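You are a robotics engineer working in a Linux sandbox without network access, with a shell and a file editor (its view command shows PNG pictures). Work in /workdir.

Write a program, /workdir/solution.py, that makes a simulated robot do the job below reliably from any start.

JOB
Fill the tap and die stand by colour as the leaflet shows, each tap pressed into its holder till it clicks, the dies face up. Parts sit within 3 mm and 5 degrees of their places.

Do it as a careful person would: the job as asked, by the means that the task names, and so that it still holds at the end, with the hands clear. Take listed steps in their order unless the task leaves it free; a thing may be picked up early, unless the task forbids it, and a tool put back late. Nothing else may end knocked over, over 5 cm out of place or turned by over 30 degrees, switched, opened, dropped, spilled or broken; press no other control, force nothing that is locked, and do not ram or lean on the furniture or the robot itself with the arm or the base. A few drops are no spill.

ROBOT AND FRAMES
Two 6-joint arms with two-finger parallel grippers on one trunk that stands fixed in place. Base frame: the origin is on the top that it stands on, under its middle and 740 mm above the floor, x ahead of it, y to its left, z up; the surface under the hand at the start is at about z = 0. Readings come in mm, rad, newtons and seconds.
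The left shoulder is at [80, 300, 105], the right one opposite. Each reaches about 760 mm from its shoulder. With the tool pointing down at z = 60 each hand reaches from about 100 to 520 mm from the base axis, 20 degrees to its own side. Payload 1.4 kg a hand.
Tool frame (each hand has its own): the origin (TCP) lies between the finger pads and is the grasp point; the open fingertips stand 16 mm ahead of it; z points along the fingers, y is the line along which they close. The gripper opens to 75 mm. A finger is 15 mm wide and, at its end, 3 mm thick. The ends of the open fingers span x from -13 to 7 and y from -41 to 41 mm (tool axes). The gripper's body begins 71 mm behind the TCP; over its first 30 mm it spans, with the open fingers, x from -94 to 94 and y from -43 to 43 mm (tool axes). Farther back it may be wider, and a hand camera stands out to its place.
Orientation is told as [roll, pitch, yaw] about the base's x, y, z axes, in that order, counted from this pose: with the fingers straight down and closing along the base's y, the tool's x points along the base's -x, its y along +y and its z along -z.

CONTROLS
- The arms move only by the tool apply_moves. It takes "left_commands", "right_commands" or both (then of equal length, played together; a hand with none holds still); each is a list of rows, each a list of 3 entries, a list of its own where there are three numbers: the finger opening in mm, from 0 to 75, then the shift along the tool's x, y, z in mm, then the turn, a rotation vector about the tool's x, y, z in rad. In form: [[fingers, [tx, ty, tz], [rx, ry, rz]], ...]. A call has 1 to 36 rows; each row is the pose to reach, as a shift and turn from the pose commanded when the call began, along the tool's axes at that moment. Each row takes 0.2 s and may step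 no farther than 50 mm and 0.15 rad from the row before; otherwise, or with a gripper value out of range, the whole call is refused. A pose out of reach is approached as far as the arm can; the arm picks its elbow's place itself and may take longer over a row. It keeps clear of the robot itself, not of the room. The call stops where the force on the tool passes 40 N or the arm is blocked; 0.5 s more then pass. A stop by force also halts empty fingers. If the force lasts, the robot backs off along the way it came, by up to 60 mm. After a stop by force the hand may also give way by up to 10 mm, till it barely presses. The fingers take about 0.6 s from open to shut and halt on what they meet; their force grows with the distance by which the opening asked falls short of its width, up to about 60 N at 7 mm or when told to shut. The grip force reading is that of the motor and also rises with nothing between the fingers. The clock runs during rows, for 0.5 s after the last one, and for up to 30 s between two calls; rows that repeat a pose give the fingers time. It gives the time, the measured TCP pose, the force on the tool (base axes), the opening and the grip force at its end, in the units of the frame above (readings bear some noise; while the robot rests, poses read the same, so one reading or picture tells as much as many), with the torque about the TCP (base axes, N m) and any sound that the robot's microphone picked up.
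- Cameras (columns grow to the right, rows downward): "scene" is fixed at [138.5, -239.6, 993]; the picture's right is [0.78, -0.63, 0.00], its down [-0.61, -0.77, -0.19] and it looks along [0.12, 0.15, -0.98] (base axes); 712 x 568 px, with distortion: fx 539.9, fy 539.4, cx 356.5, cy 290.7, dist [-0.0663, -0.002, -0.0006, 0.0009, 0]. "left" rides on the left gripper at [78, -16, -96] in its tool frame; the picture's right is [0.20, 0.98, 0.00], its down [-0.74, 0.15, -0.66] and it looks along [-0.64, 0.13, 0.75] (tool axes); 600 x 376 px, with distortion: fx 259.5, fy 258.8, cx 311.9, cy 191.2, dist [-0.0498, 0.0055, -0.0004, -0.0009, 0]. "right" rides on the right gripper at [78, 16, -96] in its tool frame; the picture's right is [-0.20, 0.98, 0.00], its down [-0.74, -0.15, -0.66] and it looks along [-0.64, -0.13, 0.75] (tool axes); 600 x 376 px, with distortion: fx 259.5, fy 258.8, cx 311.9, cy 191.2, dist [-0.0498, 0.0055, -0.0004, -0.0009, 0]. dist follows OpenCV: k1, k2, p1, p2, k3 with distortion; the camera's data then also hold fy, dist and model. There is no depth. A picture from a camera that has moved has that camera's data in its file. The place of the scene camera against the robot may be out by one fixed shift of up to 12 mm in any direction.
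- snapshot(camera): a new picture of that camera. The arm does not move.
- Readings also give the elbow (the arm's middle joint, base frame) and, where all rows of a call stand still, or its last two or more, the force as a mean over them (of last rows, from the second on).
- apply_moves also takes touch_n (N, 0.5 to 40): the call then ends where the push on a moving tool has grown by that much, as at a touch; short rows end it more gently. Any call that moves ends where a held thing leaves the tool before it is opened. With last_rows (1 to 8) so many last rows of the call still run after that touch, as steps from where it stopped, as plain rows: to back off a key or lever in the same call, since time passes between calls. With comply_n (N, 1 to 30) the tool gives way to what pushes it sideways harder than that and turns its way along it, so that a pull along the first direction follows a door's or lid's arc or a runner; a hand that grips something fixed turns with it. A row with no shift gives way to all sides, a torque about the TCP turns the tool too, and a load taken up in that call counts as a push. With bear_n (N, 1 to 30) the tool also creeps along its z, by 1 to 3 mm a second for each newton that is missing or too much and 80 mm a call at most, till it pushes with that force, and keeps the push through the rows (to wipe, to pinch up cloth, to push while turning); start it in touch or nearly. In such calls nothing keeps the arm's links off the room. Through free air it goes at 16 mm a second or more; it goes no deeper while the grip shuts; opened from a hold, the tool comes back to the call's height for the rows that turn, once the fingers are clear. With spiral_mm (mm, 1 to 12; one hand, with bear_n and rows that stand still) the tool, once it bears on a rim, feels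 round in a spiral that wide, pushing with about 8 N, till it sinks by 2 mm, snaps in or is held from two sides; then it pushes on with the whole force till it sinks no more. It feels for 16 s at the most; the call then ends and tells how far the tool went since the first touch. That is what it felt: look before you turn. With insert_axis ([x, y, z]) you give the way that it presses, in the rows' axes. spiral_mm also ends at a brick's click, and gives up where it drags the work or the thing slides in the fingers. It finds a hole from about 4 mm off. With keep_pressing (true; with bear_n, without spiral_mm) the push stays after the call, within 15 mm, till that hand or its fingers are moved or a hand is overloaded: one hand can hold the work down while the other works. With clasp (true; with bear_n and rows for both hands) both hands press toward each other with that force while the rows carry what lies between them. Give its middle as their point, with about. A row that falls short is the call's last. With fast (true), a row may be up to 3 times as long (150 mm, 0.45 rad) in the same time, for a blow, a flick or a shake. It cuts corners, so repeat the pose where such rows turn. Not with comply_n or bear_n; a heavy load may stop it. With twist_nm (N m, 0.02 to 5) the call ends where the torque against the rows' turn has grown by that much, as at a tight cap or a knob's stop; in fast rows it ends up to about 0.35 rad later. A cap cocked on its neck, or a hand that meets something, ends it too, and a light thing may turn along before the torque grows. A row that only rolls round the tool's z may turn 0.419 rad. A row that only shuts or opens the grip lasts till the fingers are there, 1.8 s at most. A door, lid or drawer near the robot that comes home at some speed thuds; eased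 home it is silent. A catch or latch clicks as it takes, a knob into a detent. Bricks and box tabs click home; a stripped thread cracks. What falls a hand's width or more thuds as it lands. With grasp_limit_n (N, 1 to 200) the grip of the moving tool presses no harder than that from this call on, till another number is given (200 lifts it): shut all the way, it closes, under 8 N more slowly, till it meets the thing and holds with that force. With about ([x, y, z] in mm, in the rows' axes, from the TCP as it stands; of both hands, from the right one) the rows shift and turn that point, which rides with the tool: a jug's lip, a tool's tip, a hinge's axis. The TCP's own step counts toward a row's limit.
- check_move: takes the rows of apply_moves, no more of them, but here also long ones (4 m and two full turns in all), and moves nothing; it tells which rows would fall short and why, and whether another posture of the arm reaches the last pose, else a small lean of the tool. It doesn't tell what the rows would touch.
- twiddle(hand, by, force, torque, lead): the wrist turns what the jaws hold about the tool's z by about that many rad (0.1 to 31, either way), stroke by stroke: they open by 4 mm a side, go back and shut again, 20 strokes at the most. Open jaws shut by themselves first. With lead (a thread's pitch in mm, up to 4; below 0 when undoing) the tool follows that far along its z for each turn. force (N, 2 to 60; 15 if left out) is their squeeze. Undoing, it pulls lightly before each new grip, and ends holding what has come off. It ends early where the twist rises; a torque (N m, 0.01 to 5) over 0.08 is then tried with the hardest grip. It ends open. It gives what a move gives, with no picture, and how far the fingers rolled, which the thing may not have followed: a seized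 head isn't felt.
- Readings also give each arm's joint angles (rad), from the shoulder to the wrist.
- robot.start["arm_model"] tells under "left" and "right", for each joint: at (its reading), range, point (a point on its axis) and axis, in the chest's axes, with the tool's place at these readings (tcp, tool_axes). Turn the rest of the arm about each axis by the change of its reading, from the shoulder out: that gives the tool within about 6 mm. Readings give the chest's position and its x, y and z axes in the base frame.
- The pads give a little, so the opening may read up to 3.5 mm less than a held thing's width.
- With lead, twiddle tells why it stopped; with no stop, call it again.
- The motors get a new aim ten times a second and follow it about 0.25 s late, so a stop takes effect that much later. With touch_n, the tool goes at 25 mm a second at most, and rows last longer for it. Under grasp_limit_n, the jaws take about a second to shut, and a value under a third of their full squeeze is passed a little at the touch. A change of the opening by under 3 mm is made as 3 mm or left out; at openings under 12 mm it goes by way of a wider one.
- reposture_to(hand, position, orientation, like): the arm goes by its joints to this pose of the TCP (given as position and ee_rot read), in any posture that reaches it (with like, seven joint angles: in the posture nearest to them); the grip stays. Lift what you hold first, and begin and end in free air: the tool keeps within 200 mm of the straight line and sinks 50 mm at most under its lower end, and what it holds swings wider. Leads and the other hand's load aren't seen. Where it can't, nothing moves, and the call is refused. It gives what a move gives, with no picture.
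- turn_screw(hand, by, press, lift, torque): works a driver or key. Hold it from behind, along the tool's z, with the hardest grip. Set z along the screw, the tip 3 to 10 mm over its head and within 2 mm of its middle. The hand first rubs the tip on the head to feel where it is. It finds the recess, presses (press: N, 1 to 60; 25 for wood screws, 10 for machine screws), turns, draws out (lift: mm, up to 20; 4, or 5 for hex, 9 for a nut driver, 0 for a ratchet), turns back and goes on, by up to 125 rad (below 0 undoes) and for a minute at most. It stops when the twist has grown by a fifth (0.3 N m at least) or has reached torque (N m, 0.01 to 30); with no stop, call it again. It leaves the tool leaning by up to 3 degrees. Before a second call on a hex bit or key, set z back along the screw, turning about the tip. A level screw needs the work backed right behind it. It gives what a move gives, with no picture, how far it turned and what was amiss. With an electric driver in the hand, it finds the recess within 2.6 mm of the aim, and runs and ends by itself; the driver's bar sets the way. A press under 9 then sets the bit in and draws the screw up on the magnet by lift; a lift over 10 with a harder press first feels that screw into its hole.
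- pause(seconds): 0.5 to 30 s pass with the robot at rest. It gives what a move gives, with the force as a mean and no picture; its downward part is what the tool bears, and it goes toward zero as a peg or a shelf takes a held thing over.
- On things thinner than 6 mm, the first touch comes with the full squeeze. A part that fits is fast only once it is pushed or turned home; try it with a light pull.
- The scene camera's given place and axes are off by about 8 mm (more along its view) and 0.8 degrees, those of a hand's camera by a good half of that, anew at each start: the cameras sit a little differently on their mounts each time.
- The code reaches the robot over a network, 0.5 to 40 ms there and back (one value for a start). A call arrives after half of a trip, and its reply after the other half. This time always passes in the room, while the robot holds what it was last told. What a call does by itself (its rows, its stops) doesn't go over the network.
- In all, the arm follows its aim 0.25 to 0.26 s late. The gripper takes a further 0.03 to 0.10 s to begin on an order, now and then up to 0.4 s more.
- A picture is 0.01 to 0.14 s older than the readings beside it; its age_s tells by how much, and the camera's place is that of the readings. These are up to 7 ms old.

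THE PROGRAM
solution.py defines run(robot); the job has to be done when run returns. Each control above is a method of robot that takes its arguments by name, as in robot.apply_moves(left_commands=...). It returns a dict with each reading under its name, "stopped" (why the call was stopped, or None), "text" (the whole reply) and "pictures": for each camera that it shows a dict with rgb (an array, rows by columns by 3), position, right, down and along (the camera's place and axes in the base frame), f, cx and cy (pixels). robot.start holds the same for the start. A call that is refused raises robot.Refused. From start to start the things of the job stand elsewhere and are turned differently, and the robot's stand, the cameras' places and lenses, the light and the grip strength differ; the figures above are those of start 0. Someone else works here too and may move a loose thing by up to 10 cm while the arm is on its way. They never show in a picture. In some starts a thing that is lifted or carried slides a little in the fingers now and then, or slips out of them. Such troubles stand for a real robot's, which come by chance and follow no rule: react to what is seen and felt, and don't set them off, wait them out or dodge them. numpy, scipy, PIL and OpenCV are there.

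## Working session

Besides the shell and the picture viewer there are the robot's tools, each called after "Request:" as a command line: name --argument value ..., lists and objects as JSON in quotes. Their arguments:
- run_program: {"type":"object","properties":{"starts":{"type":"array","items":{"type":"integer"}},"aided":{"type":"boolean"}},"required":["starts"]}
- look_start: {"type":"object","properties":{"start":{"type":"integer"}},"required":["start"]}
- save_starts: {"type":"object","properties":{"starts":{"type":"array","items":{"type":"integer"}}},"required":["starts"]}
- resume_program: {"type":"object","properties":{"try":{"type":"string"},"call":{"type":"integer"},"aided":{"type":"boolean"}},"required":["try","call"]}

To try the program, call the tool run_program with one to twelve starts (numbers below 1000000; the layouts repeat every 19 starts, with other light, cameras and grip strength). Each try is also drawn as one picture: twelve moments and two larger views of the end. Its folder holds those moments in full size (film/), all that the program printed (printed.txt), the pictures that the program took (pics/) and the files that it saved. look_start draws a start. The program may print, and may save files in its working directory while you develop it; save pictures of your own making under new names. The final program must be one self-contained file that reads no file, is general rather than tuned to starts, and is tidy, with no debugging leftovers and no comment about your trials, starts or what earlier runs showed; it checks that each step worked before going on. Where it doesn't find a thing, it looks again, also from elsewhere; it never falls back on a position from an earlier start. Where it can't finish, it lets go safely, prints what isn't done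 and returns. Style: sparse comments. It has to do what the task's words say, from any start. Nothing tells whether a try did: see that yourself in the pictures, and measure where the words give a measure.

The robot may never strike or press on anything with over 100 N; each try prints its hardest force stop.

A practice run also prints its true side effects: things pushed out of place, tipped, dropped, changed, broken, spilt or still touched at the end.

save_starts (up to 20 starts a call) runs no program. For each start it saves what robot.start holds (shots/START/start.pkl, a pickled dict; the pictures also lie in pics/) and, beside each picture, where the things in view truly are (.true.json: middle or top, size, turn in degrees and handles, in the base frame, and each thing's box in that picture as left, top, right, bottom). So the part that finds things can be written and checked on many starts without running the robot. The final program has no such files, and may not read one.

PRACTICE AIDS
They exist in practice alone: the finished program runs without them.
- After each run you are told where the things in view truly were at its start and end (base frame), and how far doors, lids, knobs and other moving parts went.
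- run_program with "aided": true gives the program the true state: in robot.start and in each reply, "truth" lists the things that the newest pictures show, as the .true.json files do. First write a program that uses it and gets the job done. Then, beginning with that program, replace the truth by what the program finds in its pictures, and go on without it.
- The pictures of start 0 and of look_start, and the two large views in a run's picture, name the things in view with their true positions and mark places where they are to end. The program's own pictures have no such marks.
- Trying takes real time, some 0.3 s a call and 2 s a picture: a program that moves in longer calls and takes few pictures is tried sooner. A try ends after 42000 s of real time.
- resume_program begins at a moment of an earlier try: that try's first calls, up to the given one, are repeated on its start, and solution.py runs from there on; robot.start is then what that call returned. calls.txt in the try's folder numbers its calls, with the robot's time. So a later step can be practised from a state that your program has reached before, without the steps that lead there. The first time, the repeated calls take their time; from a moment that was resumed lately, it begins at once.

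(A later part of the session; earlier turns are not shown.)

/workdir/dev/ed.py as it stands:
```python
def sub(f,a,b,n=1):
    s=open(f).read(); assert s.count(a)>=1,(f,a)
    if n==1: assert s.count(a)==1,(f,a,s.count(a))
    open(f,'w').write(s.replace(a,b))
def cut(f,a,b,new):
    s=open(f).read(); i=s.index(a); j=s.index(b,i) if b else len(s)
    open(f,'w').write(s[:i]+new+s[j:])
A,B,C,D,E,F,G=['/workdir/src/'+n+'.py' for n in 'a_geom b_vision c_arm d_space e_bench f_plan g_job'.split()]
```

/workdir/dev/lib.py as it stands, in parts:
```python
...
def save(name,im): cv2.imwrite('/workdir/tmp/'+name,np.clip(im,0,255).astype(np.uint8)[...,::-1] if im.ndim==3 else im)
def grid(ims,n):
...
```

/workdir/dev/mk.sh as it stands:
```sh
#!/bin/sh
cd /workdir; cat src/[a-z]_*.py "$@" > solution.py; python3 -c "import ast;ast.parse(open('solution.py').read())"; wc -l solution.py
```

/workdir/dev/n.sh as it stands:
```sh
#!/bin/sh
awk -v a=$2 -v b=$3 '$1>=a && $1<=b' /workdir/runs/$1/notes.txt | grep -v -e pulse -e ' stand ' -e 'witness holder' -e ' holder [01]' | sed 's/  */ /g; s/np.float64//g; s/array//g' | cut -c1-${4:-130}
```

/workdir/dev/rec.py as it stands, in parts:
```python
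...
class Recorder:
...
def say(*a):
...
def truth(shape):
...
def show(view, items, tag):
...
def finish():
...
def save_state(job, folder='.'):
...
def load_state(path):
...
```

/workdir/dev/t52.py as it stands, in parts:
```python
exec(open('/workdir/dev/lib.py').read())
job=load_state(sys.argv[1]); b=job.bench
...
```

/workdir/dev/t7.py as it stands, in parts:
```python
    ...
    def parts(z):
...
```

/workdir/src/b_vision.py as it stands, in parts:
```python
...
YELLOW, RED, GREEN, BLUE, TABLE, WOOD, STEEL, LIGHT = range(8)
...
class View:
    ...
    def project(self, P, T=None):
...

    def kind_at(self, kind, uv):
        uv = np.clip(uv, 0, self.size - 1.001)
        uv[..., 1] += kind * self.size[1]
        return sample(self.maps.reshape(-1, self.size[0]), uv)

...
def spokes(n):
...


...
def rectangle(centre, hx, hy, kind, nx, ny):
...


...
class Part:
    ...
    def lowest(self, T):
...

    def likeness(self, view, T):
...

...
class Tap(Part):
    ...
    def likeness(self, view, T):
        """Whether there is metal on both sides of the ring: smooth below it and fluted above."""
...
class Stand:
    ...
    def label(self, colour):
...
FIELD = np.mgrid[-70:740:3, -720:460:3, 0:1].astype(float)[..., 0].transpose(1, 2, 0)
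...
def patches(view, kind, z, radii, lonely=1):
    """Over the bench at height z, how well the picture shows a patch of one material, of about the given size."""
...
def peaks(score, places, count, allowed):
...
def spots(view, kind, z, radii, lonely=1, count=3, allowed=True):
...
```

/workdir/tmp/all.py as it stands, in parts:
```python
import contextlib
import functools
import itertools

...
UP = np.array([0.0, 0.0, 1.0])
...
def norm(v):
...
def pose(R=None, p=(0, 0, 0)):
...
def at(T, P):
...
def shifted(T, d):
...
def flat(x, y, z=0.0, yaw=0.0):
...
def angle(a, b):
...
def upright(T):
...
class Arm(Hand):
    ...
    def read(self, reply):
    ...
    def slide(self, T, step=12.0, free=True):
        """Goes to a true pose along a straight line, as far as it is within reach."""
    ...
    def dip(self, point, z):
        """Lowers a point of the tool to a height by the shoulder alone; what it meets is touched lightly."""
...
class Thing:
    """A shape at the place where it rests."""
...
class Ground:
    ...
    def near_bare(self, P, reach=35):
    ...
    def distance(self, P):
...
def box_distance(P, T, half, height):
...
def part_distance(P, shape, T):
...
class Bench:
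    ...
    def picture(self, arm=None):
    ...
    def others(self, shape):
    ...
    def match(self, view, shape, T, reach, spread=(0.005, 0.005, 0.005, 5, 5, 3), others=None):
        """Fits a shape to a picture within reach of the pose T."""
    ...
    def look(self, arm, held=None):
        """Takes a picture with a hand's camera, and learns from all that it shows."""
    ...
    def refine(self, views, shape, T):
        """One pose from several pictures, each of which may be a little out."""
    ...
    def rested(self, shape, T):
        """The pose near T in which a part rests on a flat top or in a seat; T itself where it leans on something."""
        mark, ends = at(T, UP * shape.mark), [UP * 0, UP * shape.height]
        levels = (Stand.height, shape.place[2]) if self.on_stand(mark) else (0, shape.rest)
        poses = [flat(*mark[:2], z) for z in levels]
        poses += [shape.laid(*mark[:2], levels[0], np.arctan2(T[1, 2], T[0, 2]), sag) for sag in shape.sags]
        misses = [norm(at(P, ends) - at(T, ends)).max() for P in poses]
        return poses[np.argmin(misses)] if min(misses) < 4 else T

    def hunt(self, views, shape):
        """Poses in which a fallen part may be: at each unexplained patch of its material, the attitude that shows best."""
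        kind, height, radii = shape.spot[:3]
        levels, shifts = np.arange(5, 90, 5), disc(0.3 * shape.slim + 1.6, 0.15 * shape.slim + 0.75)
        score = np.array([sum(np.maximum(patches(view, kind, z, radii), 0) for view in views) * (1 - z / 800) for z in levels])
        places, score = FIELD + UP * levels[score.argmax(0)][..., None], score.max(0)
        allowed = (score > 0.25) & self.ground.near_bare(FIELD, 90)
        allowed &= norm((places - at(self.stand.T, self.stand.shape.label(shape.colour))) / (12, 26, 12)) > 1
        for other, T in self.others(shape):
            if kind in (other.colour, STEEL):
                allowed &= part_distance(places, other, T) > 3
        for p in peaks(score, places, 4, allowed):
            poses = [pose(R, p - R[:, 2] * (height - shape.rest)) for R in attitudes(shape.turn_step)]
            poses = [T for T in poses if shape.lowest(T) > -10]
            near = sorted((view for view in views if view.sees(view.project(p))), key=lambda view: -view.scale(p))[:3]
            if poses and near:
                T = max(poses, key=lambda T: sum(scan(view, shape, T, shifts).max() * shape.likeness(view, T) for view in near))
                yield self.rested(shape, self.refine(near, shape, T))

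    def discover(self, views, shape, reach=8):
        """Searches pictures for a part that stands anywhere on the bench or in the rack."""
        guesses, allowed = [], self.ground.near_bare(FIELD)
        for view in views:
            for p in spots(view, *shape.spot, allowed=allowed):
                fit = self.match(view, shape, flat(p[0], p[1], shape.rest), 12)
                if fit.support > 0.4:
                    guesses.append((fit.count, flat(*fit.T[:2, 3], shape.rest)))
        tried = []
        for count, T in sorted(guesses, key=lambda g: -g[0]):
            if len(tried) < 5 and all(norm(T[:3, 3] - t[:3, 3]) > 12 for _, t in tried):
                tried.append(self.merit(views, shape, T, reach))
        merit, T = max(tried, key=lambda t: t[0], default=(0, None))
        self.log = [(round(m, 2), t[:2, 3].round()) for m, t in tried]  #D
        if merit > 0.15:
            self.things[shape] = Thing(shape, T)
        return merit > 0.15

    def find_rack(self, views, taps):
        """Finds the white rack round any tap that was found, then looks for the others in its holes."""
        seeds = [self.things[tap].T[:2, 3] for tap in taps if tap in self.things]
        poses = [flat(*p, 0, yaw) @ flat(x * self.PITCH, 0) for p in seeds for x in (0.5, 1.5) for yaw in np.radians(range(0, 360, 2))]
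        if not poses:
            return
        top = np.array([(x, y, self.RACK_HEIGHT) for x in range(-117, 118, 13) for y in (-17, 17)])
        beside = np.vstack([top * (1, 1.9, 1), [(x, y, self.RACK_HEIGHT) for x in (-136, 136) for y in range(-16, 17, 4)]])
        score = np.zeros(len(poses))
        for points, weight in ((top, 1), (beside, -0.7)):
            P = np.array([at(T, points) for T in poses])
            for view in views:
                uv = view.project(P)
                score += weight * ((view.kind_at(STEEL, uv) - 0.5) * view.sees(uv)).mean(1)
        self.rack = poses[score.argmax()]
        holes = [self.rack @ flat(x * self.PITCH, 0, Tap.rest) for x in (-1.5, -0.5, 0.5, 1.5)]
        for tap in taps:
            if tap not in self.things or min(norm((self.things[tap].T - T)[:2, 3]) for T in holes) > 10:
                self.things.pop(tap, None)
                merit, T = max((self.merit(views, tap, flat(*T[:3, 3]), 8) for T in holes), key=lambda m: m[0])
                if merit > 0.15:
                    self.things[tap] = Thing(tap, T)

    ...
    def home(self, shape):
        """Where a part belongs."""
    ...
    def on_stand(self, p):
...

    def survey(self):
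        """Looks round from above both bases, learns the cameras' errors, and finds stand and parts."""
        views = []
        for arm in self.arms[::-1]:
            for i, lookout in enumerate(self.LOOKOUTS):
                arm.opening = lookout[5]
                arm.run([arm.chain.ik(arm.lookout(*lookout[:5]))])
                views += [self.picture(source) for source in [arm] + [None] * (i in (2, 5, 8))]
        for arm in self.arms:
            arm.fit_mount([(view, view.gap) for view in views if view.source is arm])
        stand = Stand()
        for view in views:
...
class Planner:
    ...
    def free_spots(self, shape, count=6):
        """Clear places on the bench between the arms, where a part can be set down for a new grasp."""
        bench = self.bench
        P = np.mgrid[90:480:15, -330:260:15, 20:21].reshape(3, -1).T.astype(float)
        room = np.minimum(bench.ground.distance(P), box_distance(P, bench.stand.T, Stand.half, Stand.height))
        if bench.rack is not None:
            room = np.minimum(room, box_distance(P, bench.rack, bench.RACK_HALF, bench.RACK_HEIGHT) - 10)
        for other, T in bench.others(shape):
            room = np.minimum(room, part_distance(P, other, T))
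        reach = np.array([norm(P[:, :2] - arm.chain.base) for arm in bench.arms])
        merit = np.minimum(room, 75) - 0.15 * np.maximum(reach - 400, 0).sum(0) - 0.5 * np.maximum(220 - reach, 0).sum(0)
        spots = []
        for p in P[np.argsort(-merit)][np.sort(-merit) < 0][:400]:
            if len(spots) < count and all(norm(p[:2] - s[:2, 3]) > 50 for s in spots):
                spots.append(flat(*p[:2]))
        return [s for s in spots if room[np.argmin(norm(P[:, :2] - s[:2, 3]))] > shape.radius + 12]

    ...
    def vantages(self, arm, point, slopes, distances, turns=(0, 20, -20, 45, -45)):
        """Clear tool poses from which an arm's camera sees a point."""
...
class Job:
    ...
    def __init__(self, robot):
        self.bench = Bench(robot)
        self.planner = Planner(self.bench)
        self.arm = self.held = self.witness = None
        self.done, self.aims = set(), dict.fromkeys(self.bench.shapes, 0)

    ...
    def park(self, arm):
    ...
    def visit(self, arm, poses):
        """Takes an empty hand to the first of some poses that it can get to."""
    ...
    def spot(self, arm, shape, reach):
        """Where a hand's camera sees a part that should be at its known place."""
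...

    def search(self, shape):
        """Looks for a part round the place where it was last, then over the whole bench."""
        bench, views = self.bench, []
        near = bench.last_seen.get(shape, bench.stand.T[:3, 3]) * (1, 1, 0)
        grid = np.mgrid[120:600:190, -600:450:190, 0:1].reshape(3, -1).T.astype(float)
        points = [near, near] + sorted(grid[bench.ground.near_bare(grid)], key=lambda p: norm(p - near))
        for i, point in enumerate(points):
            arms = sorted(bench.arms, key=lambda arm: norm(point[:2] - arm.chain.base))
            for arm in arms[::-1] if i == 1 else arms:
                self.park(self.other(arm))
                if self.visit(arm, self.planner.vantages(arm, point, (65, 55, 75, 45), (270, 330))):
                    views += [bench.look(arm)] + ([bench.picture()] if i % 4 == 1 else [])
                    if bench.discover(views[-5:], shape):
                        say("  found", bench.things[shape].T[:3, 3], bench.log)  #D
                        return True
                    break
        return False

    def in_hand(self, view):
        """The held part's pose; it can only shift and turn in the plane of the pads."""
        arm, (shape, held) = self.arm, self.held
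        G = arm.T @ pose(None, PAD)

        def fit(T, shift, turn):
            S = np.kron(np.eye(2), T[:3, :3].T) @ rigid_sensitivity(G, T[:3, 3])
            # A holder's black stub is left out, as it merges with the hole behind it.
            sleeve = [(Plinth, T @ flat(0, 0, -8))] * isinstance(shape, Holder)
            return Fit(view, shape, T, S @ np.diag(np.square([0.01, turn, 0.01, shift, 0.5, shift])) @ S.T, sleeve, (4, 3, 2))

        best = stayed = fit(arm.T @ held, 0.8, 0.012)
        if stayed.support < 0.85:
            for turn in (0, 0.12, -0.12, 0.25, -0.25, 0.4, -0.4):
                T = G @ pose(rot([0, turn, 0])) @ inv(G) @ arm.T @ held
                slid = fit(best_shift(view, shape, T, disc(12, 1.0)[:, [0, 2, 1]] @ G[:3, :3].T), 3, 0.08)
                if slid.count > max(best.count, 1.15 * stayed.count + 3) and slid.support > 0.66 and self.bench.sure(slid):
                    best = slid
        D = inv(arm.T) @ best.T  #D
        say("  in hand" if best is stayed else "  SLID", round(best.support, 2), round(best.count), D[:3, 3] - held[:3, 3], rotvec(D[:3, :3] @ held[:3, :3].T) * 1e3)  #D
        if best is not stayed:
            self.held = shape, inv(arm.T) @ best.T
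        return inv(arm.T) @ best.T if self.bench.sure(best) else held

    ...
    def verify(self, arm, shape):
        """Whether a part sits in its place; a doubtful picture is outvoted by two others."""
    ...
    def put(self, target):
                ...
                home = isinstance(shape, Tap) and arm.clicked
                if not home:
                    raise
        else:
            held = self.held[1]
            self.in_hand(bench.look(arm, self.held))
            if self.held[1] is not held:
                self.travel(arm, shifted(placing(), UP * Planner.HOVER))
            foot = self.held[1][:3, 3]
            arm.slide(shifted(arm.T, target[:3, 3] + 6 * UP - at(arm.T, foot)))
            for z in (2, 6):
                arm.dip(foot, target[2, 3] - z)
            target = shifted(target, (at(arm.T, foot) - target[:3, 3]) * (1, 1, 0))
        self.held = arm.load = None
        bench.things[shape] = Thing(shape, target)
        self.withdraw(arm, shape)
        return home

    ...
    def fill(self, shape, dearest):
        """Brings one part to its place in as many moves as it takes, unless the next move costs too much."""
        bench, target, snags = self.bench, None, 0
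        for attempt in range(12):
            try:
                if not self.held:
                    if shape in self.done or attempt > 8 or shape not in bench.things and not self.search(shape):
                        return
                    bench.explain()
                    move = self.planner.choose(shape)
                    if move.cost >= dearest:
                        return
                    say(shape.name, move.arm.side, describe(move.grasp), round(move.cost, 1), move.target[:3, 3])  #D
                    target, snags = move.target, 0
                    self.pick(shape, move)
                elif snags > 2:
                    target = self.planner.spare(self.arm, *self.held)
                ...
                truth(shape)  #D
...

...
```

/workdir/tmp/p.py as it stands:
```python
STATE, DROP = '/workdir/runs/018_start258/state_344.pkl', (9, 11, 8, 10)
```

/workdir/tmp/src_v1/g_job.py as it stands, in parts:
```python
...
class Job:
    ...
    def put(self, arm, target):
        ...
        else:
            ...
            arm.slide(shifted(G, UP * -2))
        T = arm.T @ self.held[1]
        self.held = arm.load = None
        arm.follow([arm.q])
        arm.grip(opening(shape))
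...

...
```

```bash
cd /workdir && export OMP_NUM_THREADS=1 OPENBLAS_NUM_THREADS=1 && cat > tmp/x.py <<'EOF'
exec(open('/workdir/dev/ed.py').read())
sub(A,'import contextlib\n','import contextlib\nimport copy\n')
sub(B,'''    def kind_at(self, kind, uv):''','''    def without(self, hulls):
        """The same picture with some convex bodies masked."""
        view = copy.copy(self)
        view.open, view.plan = self.open.copy(), (None,)
        for P in hulls:
            if ((P - self.eye) @ self.T[:3, 2]).min() > 30:
                cv2.fillConvexPoly(view.open, cv2.convexHull(self.project(P).round().astype(np.int32)), 0)
        return view

    def kind_at(self, kind, uv):''')
cut(E,'''        score = np.array([sum(np.maximum(patches''','''            poses = [pose(R, p - R''','''        known = [at(self.stand.T, rectangle(self.stand.shape.label(shape.colour), 11, 27, 0, 2, 2)[:, :3])]
        known += [at(T, np.vstack([(r + 3) * spokes(12)[0] + UP * z for z in (z0 - 2, z1 + 2)]))
                  for other, T in self.others(shape) if kind in (other.colour, STEEL) for r, z0, z1 in other.solids]
        masked = [view.without(known) for view in views]
        score = np.array([sum(np.maximum(patches(view, kind, z, radii), 0) for view in masked) * (1 - z / 800) for z in levels])
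        places, score = FIELD + UP * levels[score.argmax(0)][..., None], score.max(0)
        for p in peaks(score, places, 4, (score > 0.25) & (self.ground.distance(places + 12 * UP) > 0)):
''')
EOF
python3 tmp/x.py && python3 dev/t52.py runs/019_start258/state_78.pkl "(8,10,11,9)" "[(0,),(2,3),(4,5,8),(0,2,4),(1,3,7)]"
```

```text
yellow tap (0,) 1.4s
   0.34 [436. -47.  11.] tilt 81 yaw -67 [0.9]
   0.02 [ 565. -280.   45.] tilt 88 yaw 87 [1.0]
yellow tap (2, 3) 2.4s
   0.02 [387. 150.   6.] tilt 88 yaw -3 [0.0, 0.0]
   -0.02 [ 335. -214.   27.] tilt 102 yaw 88 [0.0, 0.6]
yellow tap (4, 5, 8) 2.8s
   0.88 [402. -53.  45.] tilt 68 yaw -84 [1.0, 0.68, 1.0]
   -0.00 [289. -72.  -3.] tilt 80 yaw -2 [0.0, 0.0, 0.0]
yellow tap (0, 2, 4) 2.8s
   1.35 [402. -53.  43.] tilt 69 yaw -82 [0.86, 1.0, 1.0]
   0.06 [355. -16.  20.] tilt 93 yaw 0 [0.67, 1.0, 1.0]
yellow tap (1, 3, 7) 2.7s
   0.00 [ 352. -220.   17.] tilt 59 yaw -109 [0.6, 0.93, 1.0]
   -0.17 [385. 150.  30.] tilt 40 yaw 0 [0.0, 0.0, 0.0]
green tap (0,) 1.1s
   0.15 [461. -26.  39.] tilt 150 yaw -179 [0.47]
   0.15 [485. -23.  26.] tilt 66 yaw 7 [0.31]
green tap (2, 3) 1.5s
   0.29 [454. -30.  61.] tilt 0 yaw 0 [1.0, 1.0]
   0.22 [482. -15.  30.] tilt 54 yaw 26 [1.0, 0.22]
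green tap (4, 5, 8) 3.0s
   0.43 [455. -29.  61.] tilt 0 yaw 0 [1.0, 1.0, 1.0]
   0.15 [695.  26.  83.] tilt 129 yaw -15 [0.6, 0.6, 0.15]
green tap (0, 2, 4) 2.7s
   0.46 [457. -27.  56.] tilt 0 yaw 0 [0.49, 1.0, 1.0]
   0.13 [ 590. -192.   62.] tilt 53 yaw 178 [0.51, 0.89, 0.24]
green tap (1, 3, 7) 2.3s
   0.27 [457. -32.  56.] tilt 0 yaw 0 [0.72, 1.0, 1.0]
   -0.08 [710. 120.  31.] tilt 80 yaw 172 [0.6, 0.96, 1.0]
blue tap (0,) 1.2s
   0.26 [358. -21.  -1.] tilt 88 yaw -1 [1.0]
   -0.03 [265. 249.  55.] tilt 51 yaw 146 [0.02]
blue tap (2, 3) 2.0s
   0.72 [349. -26.  13.] tilt 87 yaw -1 [1.0, 1.0]
   0.29 [579. 188.  21.] tilt 109 yaw 54 [0.25, 0.26]
blue tap (4, 5, 8) 2.5s
   0.70 [349. -27.  16.] tilt 88 yaw -1 [0.96, 1.0, 1.0]
   0.06 [554. 171.  30.] tilt 74 yaw -151 [0.18, 0.0, 0.6]
blue tap (0, 2, 4) 3.2s
   1.34 [350. -25.  12.] tilt 84 yaw -2 [1.0, 1.0, 0.97]
   -0.10 [299. 232.  71.] tilt 33 yaw 108 [0.91, 0.6, 0.63]
blue tap (1, 3, 7) 3.2s
   0.11 [339. -30.   4.] tilt 92 yaw 171 [0.63, 0.65, 0.18]
   -0.23 [552. 168.  42.] tilt 40 yaw -75 [0.73, 0.74, 0.78]
red tap (0,) 1.4s
   0.01 [536. 181.  80.] tilt 77 yaw -66 [0.55]
   -0.04 [332. 344.  84.] tilt 72 yaw 125 [0.02]
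red tap (2, 3) 2.9s
   0.15 [ 590. -173.   73.] tilt 146 yaw -166 [0.56, 0.99]
   -0.05 [ 561. -298.   44.] tilt 36 yaw -147 [0.85, 0.85]
red tap (4, 5, 8) 3.3s
   0.18 [ 586. -160.   52.] tilt 45 yaw -45 [0.85, 0.98, 0.9]
   -0.11 [600. 220.  68.] tilt 71 yaw 103 [0.6, 0.68, 0.6]
red tap (0, 2, 4) 4.0s
   0.03 [344. 364.  74.] tilt 86 yaw -113 [0.0, 0.0, 0.0]
   -0.04 [343. 359.  76.] tilt 109 yaw -129 [0.0, 0.0, 0.0]
red tap (1, 3, 7) 4.3s
   0.19 [ 597. -178.   69.] tilt 143 yaw -173 [1.0, 1.0, 0.87]
   -0.18 [593. 166.  78.] tilt 161 yaw -161 [0.81, 0.64, 0.89]
```

```bash
cd /workdir && export OMP_NUM_THREADS=1 OPENBLAS_NUM_THREADS=1 && cat > tmp/x.py <<'EOF'
exec(open('/workdir/dev/ed.py').read())
sub(E,"        kind, height, radii = shape.spot[:3]\n","        kind, height, *size = shape.spot\n")
sub(E,"patches(view, kind, z, radii), 0)","patches(view, kind, z, *size), 0)")
sub(E,"(score > 0.25) & (self.ground.distance(places + 12 * UP) > 0))","(score > 0.2) & self.ground.near_bare(FIELD, 16))")
EOF
python3 tmp/x.py && python3 dev/t52.py runs/019_start258/state_78.pkl "(8,10,11,9)" "[(0,),(2,3),(4,5,8),(0,2,4),(1,3,7)]"
```

```text
yellow tap (0,) 1.1s
   0.34 [436. -47.  11.] tilt 81 yaw -67 [0.9]
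   0.08 [ 342. -196.   37.] tilt 68 yaw -109 [0.6]
yellow tap (2, 3) 2.6s
   -0.03 [ 348. -216.   29.] tilt 115 yaw 88 [0.03, 0.85]
   -0.12 [353. 132.  79.] tilt 0 yaw 0 [0.0, 0.0]
yellow tap (4, 5, 8) 3.6s
   0.88 [402. -53.  45.] tilt 68 yaw -84 [1.0, 0.68, 1.0]
   -0.02 [ 422. -222.   27.] tilt 102 yaw 68 [0.15, 0.67, 0.48]
yellow tap (0, 2, 4) 3.0s
   1.35 [402. -53.  43.] tilt 68 yaw -83 [0.86, 1.0, 1.0]
   1.17 [404. -53.  41.] tilt 63 yaw -89 [0.87, 1.0, 1.0]
yellow tap (1, 3, 7) 3.1s
   0.98 [409. -63.  35.] tilt 54 yaw -91 [1.0, 1.0, 1.0]
   0.00 [ 352. -220.   17.] tilt 59 yaw -109 [0.6, 0.93, 1.0]
green tap (0,) 1.1s
   0.15 [461. -26.  39.] tilt 150 yaw -179 [0.47]
   0.15 [485. -23.  26.] tilt 66 yaw 7 [0.31]
green tap (2, 3) 1.5s
   0.29 [454. -30.  61.] tilt 0 yaw 0 [1.0, 1.0]
   0.22 [482. -15.  30.] tilt 54 yaw 26 [1.0, 0.22]
green tap (4, 5, 8) 2.6s
   0.43 [455. -29.  61.] tilt 0 yaw 0 [1.0, 1.0, 1.0]
   0.13 [723.  16.  58.] tilt 130 yaw -12 [0.79, 0.6, 0.33]
green tap (0, 2, 4) 2.3s
   0.46 [457. -27.  56.] tilt 0 yaw 0 [0.49, 1.0, 1.0]
   -0.12 [505. -12.  -0.] tilt 96 yaw 176 [0.05, 0.1, 0.34]
green tap (1, 3, 7) 3.0s
   0.27 [457. -32.  56.] tilt 0 yaw 0 [0.72, 1.0, 1.0]
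   0.01 [693. 115.  43.] tilt 74 yaw 179 [1.0, 0.0, 0.0]
blue tap (0,) 1.0s
   0.26 [358. -21.  -1.] tilt 88 yaw -1 [1.0]
   0.03 [ 518. -181.   76.] tilt 117 yaw -24 [0.0]
blue tap (2, 3) 1.6s
   0.72 [349. -26.  13.] tilt 87 yaw -1 [1.0, 1.0]
   0.09 [499. 152.  71.] tilt 66 yaw -135 [0.36, 0.21]
blue tap (4, 5, 8) 2.6s
   0.70 [349. -27.  16.] tilt 88 yaw -1 [0.96, 1.0, 1.0]
   0.00 [291. 237.  54.] tilt 46 yaw 148 [0.0, 0.0, 0.56]
blue tap (0, 2, 4) 2.5s
   1.34 [350. -25.  12.] tilt 84 yaw -2 [1.0, 1.0, 0.97]
   -0.05 [294. 208.  66.] tilt 56 yaw -109 [1.0, 0.0, 0.58]
blue tap (1, 3, 7) 1.5s
   0.11 [339. -30.   4.] tilt 92 yaw 171 [0.63, 0.65, 0.18]
   0.04 [487. 181.  74.] tilt 130 yaw 37 [0.69, 0.0, 0.6]
red tap (0,) 1.4s
   0.00 [562. 201.  74.] tilt 96 yaw -66 [0.68]
   -0.04 [734.  21.  20.] tilt 72 yaw 176 [0.6]
red tap (2, 3) 3.1s
   0.15 [ 519. -156.   78.] tilt 88 yaw 169 [0.15, 0.79]
   -0.05 [ 561. -298.   44.] tilt 36 yaw -147 [0.85, 0.85]
red tap (4, 5, 8) 3.3s
   -0.02 [ 539. -270.   77.] tilt 81 yaw 48 [0.43, 0.61, 1.0]
   -0.02 [ 556. -291.   56.] tilt 81 yaw 49 [0.54, 0.69, 0.99]
red tap (0, 2, 4) 2.8s
   0.37 [388. 438.  20.] tilt 73 yaw -93 [0.0, 0.0, 0.0]
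   0.18 [ 567. -169.   88.] tilt 137 yaw -56 [0.6, 0.81, 1.0]
red tap (1, 3, 7) 2.9s
   0.06 [574.  -9.  60.] tilt 66 yaw 165 [0.6, 0.6, 0.6]
   -0.05 [552. -12.  83.] tilt 94 yaw -6 [0.6, 0.6, 0.58]
```

```bash
cd /workdir && export OMP_NUM_THREADS=1 OPENBLAS_NUM_THREADS=1 && cat > dev/t53.py <<'EOF'
exec(open('/workdir/dev/lib.py').read())
job=load_state('runs/019_start258/state_78.pkl'); b=job.bench; V=job.dev_views; s=b.shapes[8]
op=peaks
def peaks(score,places,count,allowed):
    r=op(score,places,10,allowed); print([(p,round(float(score[int((p[0]+70)/3),int((p[1]+720)/3)]),2)) for p in r]); return []
list(b.hunt([V[2],V[3]],s)); list(b.hunt([V[2]],s)); list(b.hunt([V[3]],s))
ims=[np.repeat(V[i].maps[0][::-1,::-1,None]*255,3,2) for i in (2,3)]
save('a.png',grid(ims,2))
EOF
python3 dev/t53.py
```

```text
[(array([ 500., -249.,   80.]), 1.19), (array([ 563., -273.,   45.]), 1.15), (array([ 344., -207.,   30.]), 1.03), (array([353., 132.,  85.]), 0.82), (array([ 329., -165.,   60.]), 0.77), (array([ 350., -225.,   20.]), 0.75), (array([ 320., -135.,   80.]), 0.73), (array([434., -39.,  10.]), 0.71), (array([398., -60.,  45.]), 0.66), (array([ 542., -108.,   80.]), 0.62)]
[(array([ 545., -267.,   55.]), 0.83), (array([434., -39.,  10.]), 0.71), (array([353., 438.,  80.]), 0.53), (array([ 353., -216.,    5.]), 0.52), (array([356., 459.,  60.]), 0.51), (array([368.,  -6.,   5.]), 0.47), (array([ 392., -207.,   40.]), 0.45), (array([341.,  30.,   5.]), 0.38), (array([269.,  21.,  15.]), 0.37), (array([ 425., -219.,    5.]), 0.35)]
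[(array([353., 132.,  85.]), 0.82), (array([ 329., -165.,   60.]), 0.77), (array([ 350., -225.,   20.]), 0.75), (array([ 341., -195.,   40.]), 0.75), (array([ 320., -135.,   80.]), 0.73), (array([ 542., -108.,   80.]), 0.62), (array([ 584., -135.,   60.]), 0.61), (array([ 563., -123.,   70.]), 0.61), (array([425., -78.,  25.]), 0.54), (array([440., -93.,   5.]), 0.54)]
```

View /workdir/tmp/a.png

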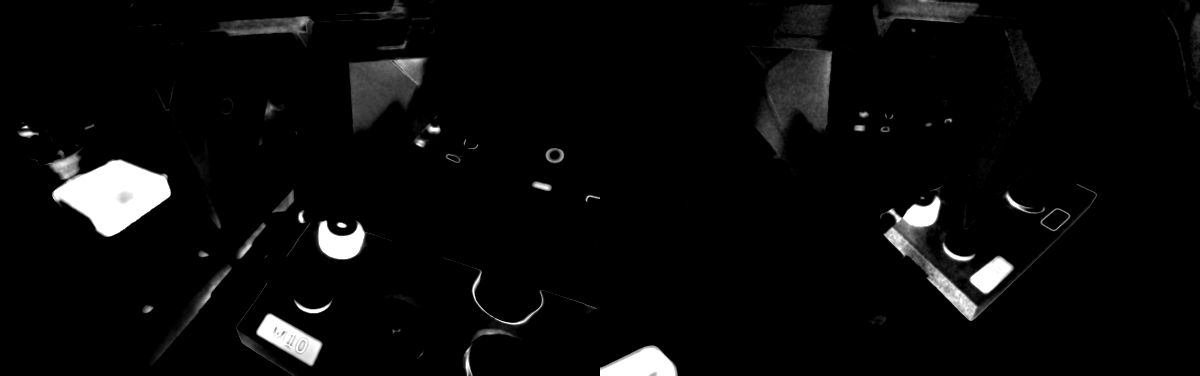

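```bash
cd /workdir && export OMP_NUM_THREADS=1 OPENBLAS_NUM_THREADS=1 && cat > tmp/x.py <<'EOF'
exec(open('/workdir/dev/ed.py').read())
sub(E,"    def hunt(self, views, shape):","    def hunt(self, views, shape, allowed):")
sub(E,"np.arange(5, 90, 5), disc","np.arange(5, 85, 5), disc")
sub(E,"peaks(score, places, 4, (score > 0.2) & self.ground.near_bare(FIELD, 16))","peaks(score, places, 8, (score > 0.2) & allowed)")
sub(E,"        return poses[np.argmin(misses)] if min(misses) < 4 else T\n",
'''        alone = self.room(mark[None], shape)[0] > shape.height - shape.mark + 5
        return poses[np.argmin(misses)] if min(misses) < (12 if alone else 4) else shifted(T, UP * max(-shape.lowest(T), 0))
''')
cut(E,"    def discover(self, views, shape, reach=8):","    def find_rack(",'''    def standing(self, views, shape, allowed):
        """Places, with their merits, where a part may stand on the bench or in the rack."""
        guesses, tried = [], []
        for view in views:
            for p in spots(view, *shape.spot, allowed=allowed):
                fit = self.match(view, shape, flat(p[0], p[1], shape.rest), 12)
                if fit.support > 0.4:
                    guesses.append((fit.count, flat(*fit.T[:2, 3], shape.rest)))
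        for count, T in sorted(guesses, key=lambda g: -g[0]):
            if len(tried) < 5 and all(norm(T[:3, 3] - t[:3, 3]) > 12 for _, t in tried):
                tried.append(self.merit(views, shape, T, 8))
        return tried

    def discover(self, views, shape):
        merit, T = max(self.standing(views, shape, self.ground.near_bare(FIELD)), key=lambda t: t[0], default=(0, None))
        if merit > 0.15:
            self.things[shape] = Thing(shape, T)

    def locate(self, views, shape, near=None):
        """The merit and pose of the best sign of a part, however it lies."""
        allowed = self.ground.near_bare(FIELD, 25) & (True if near is None else norm((FIELD - near)[..., :2]) < 70)
        tried = self.standing(views, shape, allowed)
        for T in self.hunt(views, shape, allowed):
            tried.append((0.85 * self.merit(views, shape, T, 3)[0] * np.mean([shape.likeness(view, T) for view in views]), T))
        say("  locate", [(round(m, 2), at(T, UP * shape.height / 2).round(), round(angle(T[:3, 2], UP))) for m, T in sorted(tried, key=lambda t: -t[0])[:3]])  #D
        return max(tried, key=lambda t: t[0], default=(0, None))

''')
sub(E,"                self.things.pop(tap, None)\n                merit, T = max((self.merit(views, tap","                self.things.pop(tap, None)\n                merit, T = max((self.merit(views, tap")
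sub(E,'''    def survey(self):''','''    def room(self, P, shape):
        """How far some points are from stand, rack and the other parts."""
        room = box_distance(P, self.stand.T, Stand.half, Stand.height)
        if self.rack is not None:
            room = np.minimum(room, box_distance(P, self.rack, self.RACK_HALF, self.RACK_HEIGHT))
        for other, T in self.others(shape):
            room = np.minimum(room, part_distance(P, other, T))
        return room

    def survey(self):''')
cut(F,"        room = np.minimum(bench.ground.distance(P), box_distance","        reach = np.array([norm(P","        room = np.minimum(bench.ground.distance(P), bench.room(P, shape))\n")
cut(G,"    def search(self, shape):","    def in_hand(",'''    def glance(self, point, turns=(0, 20, -20, 45, -45), distances=(270, 330), far_arm=False):
        """A picture of a point from above, as a list that is empty where no hand gets to see it."""
        for arm in sorted(self.bench.arms, key=lambda arm: norm(point[:2] - arm.chain.base), reverse=far_arm):
            self.park(self.other(arm))
            if self.visit(arm, self.planner.vantages(arm, point, (65, 55, 75, 45), distances, turns)):
                return [self.bench.look(arm)]
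        return []

    def search(self, shape):
        """Looks for a part round the place where it was last, then over the whole bench; any sign of it gets a closer look."""
        bench, views = self.bench, []
        near = bench.last_seen.get(shape, bench.stand.T[:3, 3]) * (1, 1, 0)
        grid = np.mgrid[120:600:150, -600:450:170, 0:1].reshape(3, -1).T.astype(float)
        for i, point in enumerate([near, near] + sorted(grid[bench.ground.near_bare(grid)], key=lambda p: norm(p - near))):
            new = self.glance(point, far_arm=i == 1) + ([bench.picture()] if i % 4 == 1 else [])
            views = (views + new)[-3:]
            merit, T = bench.locate(views, shape) if new else (0, None)
            if merit > 0.12:
                mark = at(T, UP * shape.mark)
                close = [view for turns in ((40, 25, 55, 10), (-40, -25, -55, -10), (0, 12, -12)) for view in self.glance(mark, turns, (200, 250, 310))]
                merit, T = bench.locate(close or views, shape, mark)
                if merit > 0.2:
                    self.note(shape, bench.rested(shape, bench.refine(close or views, shape, T)), close + views)
                    return True
        return False

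    def note(self, shape, T, views):
        """Takes in where a lost part is: it may be in its place after all, or have moved along with the rack."""
        bench = self.bench
        say("  found", at(T, UP * shape.height / 2), round(angle(T[:3, 2], UP)))  #D
        truth(shape)  #D
        for view in views[:3]: show(view, [(shape, T)], "found")  #D
        bench.things[shape] = thing = Thing(shape, T)
        if upright(T) and norm((T - bench.home(shape))[:3, 3]) < 2.5 and (shape in self.clicked or not isinstance(shape, Tap)):
            self.verify(views[0].source if views[0].source in bench.arms else bench.arms[0], shape)
        elif upright(T) and isinstance(shape, Tap) and not bench.on_stand(T[:3, 3]):
            bench.find_rack(views, [tap for tap in bench.shapes[8:] if tap in bench.things and not bench.on_stand(bench.things[tap].T[:3, 3])])
        bench.things.setdefault(shape, thing)

''')
sub(G,"self.done, self.aims = set(), dict","self.done, self.clicked, self.aims = set(), set(), dict")
sub(G,'''                    if shape in self.done or attempt > 8 or shape not in bench.things and not self.search(shape):
                        return
''','''                    if shape not in bench.things and not self.search(shape) or shape in self.done or attempt > 8:
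                        return
''')
sub(G,'''        self.held = arm.load = None
        bench.things[shape] = Thing(shape, target)
''','''        self.held = arm.load = None
        self.clicked = self.clicked | {shape} if arm.clicked else self.clicked - {shape}
        bench.things[shape] = Thing(shape, target)
''')
sub(G,'''                foot = self.held[1][:3, 3]
                arm.dip(foot, Stand.height * self.bench.on_stand(at(arm.T, foot)))
''','''                T = arm.T @ self.held[1]
                arm.slide(shifted(arm.T, UP * min(Stand.height * self.bench.on_stand(T[:3, 3]) - self.held[0].lowest(T), 0)), 6, free=False)
''')
sub(E,'''        if not poses:
            return
''','''        if not poses:
            return
        poses += [self.rack] * (self.rack is not None)
''')
sub(E,'''        self.rack = poses[score.argmax()]
''','''        if self.rack is not None and score[-1] > score.max() - 0.15 * len(views):
            return
        self.rack = poses[score.argmax()]
''')
sub(E,"        views = []\n        for arm in self.arms[::-1]:","        views, self.rack = [], None\n        for arm in self.arms[::-1]:")
EOF
python3 tmp/x.py && cat > dev/e13.py <<'EOF'


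def run(robot):
    global REC
    REC = Recorder(robot)
    try:
        job = load_state(STATE); job.planner.failed = []; job.clicked = set(); b = job.bench; job.dev_views = None
        for s in [b.shapes[i] for i in DROP]:
            if s not in b.things: job.search(s)
        save_state(job)
        for s in [b.shapes[i] for i in FILL]:
            job.fill(s, np.inf); say('RESULT', s.name, s in job.done)
            if job.held: break
        job.finish()
    except Exception: say(traceback.format_exc()); print(traceback.format_exc()[-400:])
    finish()
EOF
echo "STATE, DROP, FILL = '/workdir/runs/019_start258/state_78.pkl', (8, 10, 11, 9), (8, 10, 9, 11)" > tmp/p.py; sh dev/mk.sh dev/rec.py dev/e13.py tmp/p.py; tail -3 runs/019_start258/calls.txt | cut -c1-150
```

```text
2181 solution.py
420 614.9 s snapshot
421 619.2 s apply_moves
422 619.2 s snapshot
```

Request:
resume_program --try "019_start258" --call 422 --aided true

```text
start 258: the program ran to its end; ended at 1418 s after 305 calls; force stops 0; side effects: none; picture: runs/020_start258/film.png
truly, at the start (base frame, mm): yellow tap holder middle [254.0, -361.0, 23.0], turned -48.0 degrees; yellow banded die middle [582.0, 79.0, 6.0], turned -24.0 degrees; red tap holder middle [480.0, -307.0, 23.0], turned -113.0 degrees; red banded die middle [302.0, 73.0, 7.0], turned -90.0 degrees; green tap holder middle [343.0, -440.0, 23.0], turned -101.0 degrees; green banded die middle [491.0, 96.0, 9.0], turned -64.0 degrees; blue tap holder middle [488.0, -433.0, 23.0], turned 98.0 degrees; blue banded die middle [155.0, 47.0, 11.0], turned 101.0 degrees; yellow ringed tap middle [402.0, 6.0, 49.0], turned -90.0 degrees; red ringed tap middle [272.0, 6.0, 54.0], turned -90.0 degrees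; green ringed tap middle [467.0, 6.0, 61.0], turned -90.0 degrees; blue ringed tap middle [337.0, 6.0, 64.0], turned -90.0 degrees; knurled nut middle [357.0, 338.0, 86.0], turned -90.0 degrees; pipe guide middle [357.0, 383.0, 77.0], turned -90.0 degrees; die head cover middle [357.0, 383.0, 71.0], turned -90.0 degrees; chaser middle [381.0, 407.0, 45.0], turned 45.0 degrees
truly, at the end (base frame, mm): yellow tap holder middle [407.0, -100.0, 29.0], turned -37.0 degrees; yellow banded die middle [347.0, -100.0, 27.0], turned -6.0 degrees; red tap holder middle [407.0, -165.0, 29.0], turned -176.0 degrees; red banded die middle [347.0, -165.0, 29.0], turned -157.0 degrees; green tap holder middle [407.0, -231.0, 29.0], turned -48.0 degrees; green banded die middle [347.0, -232.0, 31.0], turned 127.0 degrees; blue tap holder middle [407.0, -304.0, 29.0], turned 163.0 degrees; blue banded die middle [347.0, -304.0, 33.0], turned -25.0 degrees; yellow ringed tap middle [407.0, -100.0, 72.0], turned 29.0 degrees; green ringed tap middle [407.0, -231.0, 84.0], turned -112.0 degrees; blue ringed tap middle [355.0, -27.0, 10.0], turned 90.0 degrees; scrap tray middle [357.0, 211.0, 15.0], turned -90.0 degrees; draining block middle [370.0, 10.0, 14.0], turned -90.0 degrees; die head leaflet middle [666.0, 328.0, 133.0], turned -90.0 degrees; tap set leaflet middle [658.0, -190.0, 133.0], turned -96.0 degrees
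Not done: red tap, blue tap
real time 926
```

```bash
cd /workdir && sh dev/n.sh 020_start258 0 400 170 | grep -v -e ' lower' -e ' sink' -e ' press' -e witness -e ' miss' -e ERR | head -120
```

```text
 2 locate [((0.29), ([419., -42., 16.]), 83), ((0.02), ([ 551., -266., 49.]), 0), ((0.0), ([316., -21., 37.]), 40)]
 8 locate [((1.06), ([403., -55., 45.]), 64), ((0.95), ([404., -53., 42.]), 70), ((-0.01), ([391., -12., 16.]), 91)]
 8 found [402.7 -55.2 45.2] 64
 8 TRUE yellow ringed tap [407.0, -56.0, 42.0] tilt 65 [19.0, 66.0]
 10 locate [((0.19), ([455., -31., 61.]), 0), ((0.07), ([484., -7., 8.]), 90), ((-0.02), ([ 563., -197., 76.]), 79)]
 16 locate [((0.75), ([456., -30., 61.]), 0), ((0.42), ([458., -29., 56.]), 0), ((-0.02), ([395., -43., 10.]), 91)]
 16 found [457.6 -28.8 56. ] 0
 16 TRUE green ringed tap [460.0, -30.0, 56.0] tilt 0 [0.0, 112.0]
 18 locate [((0.47), ([350., -27., 14.]), 88), ((0.08), ([528., 125., 54.]), 113), ((0.0), ([550., 125., 66.]), 70)]
 24 locate [((1.46), ([350., -26., 14.]), 88), ((-0.13), ([331., -25., 64.]), 0), ((-0.33), ([346., -41., 64.]), 0)]
 24 found [350.4 -25.7 10. ] 89
 24 TRUE blue ringed tap [355.0, -27.0, 10.0] tilt 88 [-7.0, 27.0]
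 26 locate [((0.12), ([ 550., -289., 54.]), 0), ((0.02), ([564., 196., 70.]), 92), (0.0, ([609., -36., 54.]), 0)]
 32 locate [((-0.02), ([ 568., -303., 48.]), 20), ((-0.24), ([ 557., -305., 54.]), 0)]
 36 locate [((0.14), ([ 550., -289., 54.]), 0), ((0.11), ([ 735., -483., 80.]), 119), ((0.1), ([ 588., -161., 54.]), 0)]
 43 locate [((-0.03), ([ 570., -302., 48.]), 21), ((-0.18), ([ 540., -297., 78.]), 111)]
 45 locate [((0.11), ([ 735., -483., 80.]), 119), ((0.1), ([ 588., -161., 54.]), 0), ((0.05), ([ 547., -293., 54.]), 0)]
 48 locate [((0.11), ([ 735., -483., 80.]), 119), ((0.08), ([ 548., -291., 54.]), 0), ((0.06), ([605., -42., 51.]), 132)]
 51 locate [((0.03), ([ 548., -291., 54.]), 0), ((0.0), ([ 590., -162., 54.]), 0), ((-0.0), ([354., 464., 24.]), 67)]
 55 locate [((0.06), ([ 592., -164., 54.]), 0), ((0.04), ([581., -15., 67.]), 111), ((0.04), ([ 588., -159., 55.]), 38)]
 58 locate [((0.08), ([571., -68., 77.]), 50), ((0.06), ([ 592., -164., 54.]), 0), ((0.04), ([ 588., -159., 55.]), 38)]
 61 locate [((0.06), ([ 592., -164., 54.]), 0), ((0.04), ([ 588., -159., 55.]), 38), ((0.02), ([ 742., -482., 79.]), 64)]
 64 locate [((0.06), ([ 594., -158., 54.]), 0), ((0.06), ([ 578., -181., 81.]), 160), ((0.04), ([ 530., -174., 76.]), 85)]
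 67 locate [((0.14), ([ 592., -162., 54.]), 0), ((0.06), ([ 734., -483., 78.]), 102), ((0.05), ([ 589., -160., 53.]), 42)]
 72 locate []
 75 locate [((0.07), ([ 592., -165., 54.]), 0), ((0.06), ([ 734., -483., 78.]), 102), ((0.02), ([ 555., -297., 54.]), 0)]
 78 locate [((0.06), ([ 734., -483., 78.]), 102), ((0.05), ([584., -26., 76.]), 41), ((0.04), ([561., 181., 67.]), 75)]
 82 locate [((0.16), ([568., -9., 77.]), 108), ((0.07), ([ 737., -481., 82.]), 117), ((0.04), ([ 526., -195., 81.]), 56)]
 83 locate [((0.16), ([568., -9., 77.]), 108), ((0.0), ([602., -38., 54.]), 0), ((-0.04), ([584., -44., 61.]), 59)]
 85 locate [((0.09), ([ 591., -164., 54.]), 0), ((0.07), ([ 737., -481., 82.]), 117), ((0.03), ([ 560., -293., 54.]), 0)]
 88 locate [((0.21), ([ 521., -295., 81.]), 51), ((0.08), ([ 735., -483., 80.]), 120), ((0.06), ([694., 17., 23.]), 110)]
 94 locate [((-0.06), ([ 537., -302., 77.]), 31), ((-0.25), ([ 569., -304., 40.]), 90)]
 98 locate [((0.02), ([ 742., -482., 79.]), 64), ((-0.01), ([585., 373., 75.]), 120), ((-0.01), ([593., -25., 40.]), 68)]
 101 locate [((0.04), ([ 573., -147., 68.]), 51), ((0.04), ([ 591., -164., 54.]), 0), ((0.04), ([593., -25., 40.]), 68)]
 104 locate [((0.04), ([ 573., -147., 68.]), 51), ((0.04), ([ 591., -164., 54.]), 0), ((0.03), ([ 742., -482., 79.]), 64)]
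 106 locate [((0.1), ([ 735., -483., 80.]), 120), ((0.03), ([ 493., -303., 81.]), 8), ((0.02), ([ 592., -162., 54.]), 0)]
 108 locate [((0.06), ([ 735., -483., 80.]), 120), ((0.03), ([560., 458., 84.]), 75), ((0.02), ([ 592., -162., 54.]), 0)]
 111 locate [((0.05), ([ 735., -483., 80.]), 120), ((0.03), ([560., 458., 84.]), 75), ((0.02), ([ 592., -162., 54.]), 0)]
 115 locate [((0.05), ([ 592., -164., 54.]), 0), ((0.05), ([ 742., -482., 79.]), 65), ((0.03), ([599., -82., 67.]), 86)]
 115 yellow tap right (yaw 91 tilt 44) 30.3 [403.5 -98.7 28. ]
 118 spot 0.67 8 [2.5 4.4 0.1]
 118 SNAG the part is not where it was
 118 TRUE yellow ringed tap [407.0, -56.0, 42.0] tilt 65 [19.0, 66.0]
 120 locate [((0.27), ([420., -42., 16.]), 83), ((0.06), ([ 417., -220., 26.]), 120), ((0.04), ([343., 279., 71.]), 73)]
 126 locate [((1.09), ([403., -55., 45.]), 65), ((0.15), ([422., -14., 17.]), 91), ((0.1), ([389., -11., 13.]), 89)]
 126 found [402.5 -55.4 45.5] 64
 126 TRUE yellow ringed tap [407.0, -56.0, 42.0] tilt 65 [19.0, 66.0]
 126 yellow tap right (yaw -88 tilt -30) 33.4 [403.5 -98.8 28. ]
 128 spot 0.9 38 [ 1.3 -0.8 0.6]
 130 spot 0.94 39 [0.7 0.8 0.8]
 130 at grasp [ -1.2 9.3 -12.4]
 132 spot 0.94 39 [0.4 0.4 0.6]
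 132 at grasp [-0.1 0.4 0.5]
 133 gap 8.6 54.2
 134 in hand 0.92 38 [ 0. -0.3 0. ] [10.6 1. -6.3]
 138 in hand 0.91 38 [-0.4 0.8 0.5] [-8.4 -3.9 5.2]
 142 in hand 0.85 36 [-0.5 0.7 0.6] [-5.4 -4.4 3.4]
 145 in hand 0.83 35 [-0.3 0.8 0.5] [-7.1 -3. 4.4]
 154 REMARK None ['heard: snap']
 156 in hand 0.79 33 [-0.5 0.5 0.5] [-2.5 -3.5 1.7]
 159 TRUE yellow ringed tap [407.0, -100.0, 72.0] tilt 0 [28.0, 116.0]
 160 seated? yellow tap 0.84 32 0.9 0.5 0.4
 160 RESULT yellow tap True
 160 green tap right (yaw 34 tilt 20) 3.5 [ 403.4 -230.8 28. ]
 162 spot 0.64 20 [-1.5 1.5 0. ]
 164 spot 0.69 22 [-1.4 0.8 0.1]
 164 at grasp [ 6. 4.7 -12.2]
 166 spot 0.73 23 [-0.7 0.6 0.1]
 166 at grasp [ 0.2 -0.4 -1. ]
 167 gap 16.6 53.9
 168 in hand 0.75 28 [ 0.5 -0.2 -0.3] [ 0.1 1.9 -0.1]
 172 in hand 0.8 30 [-0.5 -0.2 0.5] [ 1. -6.6 -0.4]
 179 in hand 0.75 29 [-0.4 -0.1 0.4] [ 0.9 -5.3 -0.3]
 182 in hand 0.79 30 [-0.4 -0. 0.4] [-0.2 -5.4 0.1]
 193 REMARK None ['heard: snap']
 195 in hand 0.64 24 [-1.2 0.4 0.1] [-3.6 -8.5 1.3]
 198 TRUE green ringed tap [407.0, -231.0, 84.0] tilt 0 [28.0, 140.0]
 199 seated? green tap 0.54 18 0.89 1.2 0.2
 199 RESULT green tap True
 201 locate [((0.05), ([ 549., -287., 54.]), 0), ((0.02), ([581., 210., 61.]), 100), (0.0, ([599., -36., 54.]), 0)]
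 205 locate [((0.11), ([ 735., -483., 80.]), 120), ((0.08), ([ 584., -158., 54.]), 0), ((0.06), ([ 549., -287., 54.]), 0)]
 208 locate [((0.14), ([ 546., -293., 54.]), 0), ((0.11), ([ 735., -483., 80.]), 120), ((0.08), ([ 584., -158., 54.]), 0)]
 214 locate [((-0.05), ([ 563., -302., 48.]), 21)]
 217 locate [((0.15), ([ 549., -289., 54.]), 0), ((0.11), ([ 735., -483., 80.]), 120), ((0.09), ([ 501., -224., 81.]), 65)]
 224 locate [((-0.08), ([ 567., -302., 47.]), 24)]
 226 locate [((0.15), ([ 549., -289., 54.]), 0), ((0.12), ([552., -96., 88.]), 72), ((0.03), ([ 498., -276., 79.]), 51)]
 232 locate [((-0.05), ([ 564., -302., 46.]), 28)]
 236 locate [((0.07), ([ 592., -164., 54.]), 0), ((0.02), ([ 742., -482., 78.]), 66), ((0.01), ([567., -94., 81.]), 92)]
 239 locate [((0.07), ([ 592., -164., 54.]), 0), ((0.03), ([599., -85., 62.]), 49), ((0.01), ([ 742., -482., 78.]), 66)]
 242 locate [((0.07), ([ 592., -164., 54.]), 0), ((0.01), ([ 742., -482., 78.]), 66), ((0.0), ([595., -86., 61.]), 107)]
 245 locate [((0.15), ([ 524., -298., 61.]), 62), ((0.04), ([ 576., -180., 81.]), 160), ((0.03), ([ 507., -301., 78.]), 48)]
 251 locate [((0.0), ([ 524., -308., 87.]), 45), ((0.0), ([ 567., -292., 46.]), 44), ((0.0), ([ 541., -295., 72.]), 46)]
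 254 locate [((0.1), ([ 550., -301., 54.]), 0), ((0.08), ([ 735., -483., 78.]), 101), ((0.04), ([ 593., -158., 54.]), 0)]
 257 locate [((0.22), ([ 591., -159., 53.]), 38), ((0.22), ([ 593., -161., 54.]), 0), ((0.08), ([ 735., -483., 78.]), 101)]
 262 locate [((-0.07), ([ 594., -157., 54.]), 0)]
 264 locate [((0.08), ([ 735., -483., 78.]), 101), ((0.07), ([ 592., -161., 52.]), 32), ((0.07), ([ 593., -164., 54.]), 0)]
 268 locate [((0.08), ([ 736., -484., 83.]), 111), ((0.06), ([ 589., -163., 54.]), 0), ((0.02), ([602., -39., 54.]), 0)]
 270 locate [((0.16), ([ 589., -163., 54.]), 0), ((0.01), ([ 560., -293., 54.]), 0), ((0.0), ([ 539., -270., 76.]), 75)]
 275 locate [((-0.04), ([ 594., -158., 54.]), 0)]
 278 locate [((0.11), ([ 520., -293., 80.]), 48), ((-0.0), ([ 592., -165., 54.]), 0), ((-0.01), ([709., 1., 14.]), 80)]
 282 locate [((0.06), ([ 520., -293., 80.]), 48), ((-0.01), ([ 591., -164., 54.]), 0), ((-0.04), ([ 567., -300., 40.]), 96)]
 285 locate [((0.12), ([ 734., -485., 80.]), 120), ((0.06), ([598., -28., 37.]), 67), ((0.05), ([ 591., -164., 54.]), 0)]
 286 locate [((0.12), ([ 734., -485., 80.]), 120)]
 288 locate [((0.12), ([ 734., -485., 80.]), 120), ((0.05), ([ 591., -164., 54.]), 0), ((-0.01), ([602., -84., 72.]), 38)]
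 289 locate [((0.12), ([ 734., -485., 80.]), 120)]
 290 locate [((0.12), ([ 735., -483., 80.]), 120), ((0.06), ([ 593., -161., 54.]), 0), ((0.01), ([ 538., -269., 77.]), 81)]
 292 locate [((0.15), ([563., 454., 90.]), 72), ((0.08), ([ 735., -483., 80.]), 120), ((0.06), ([ 593., -161., 54.]), 0)]
 293 locate [((0.15), ([563., 454., 90.]), 72)]
 295 locate [((0.15), ([563., 454., 90.]), 72), ((0.07), ([ 735., -483., 80.]), 120), ((0.06), ([ 593., -161., 54.]), 0)]
 296 locate [((0.15), ([563., 454., 90.]), 72)]
 299 locate [((0.18), ([572., 460., 67.]), 76), ((0.08), ([552., -10., 70.]), 128), ((0.08), ([ 735., -483., 80.]), 120)]
 304 locate [((-0.02), ([579., 463., 75.]), 64)]
 304 RESULT red tap False
 304 RESULT blue tap False
```

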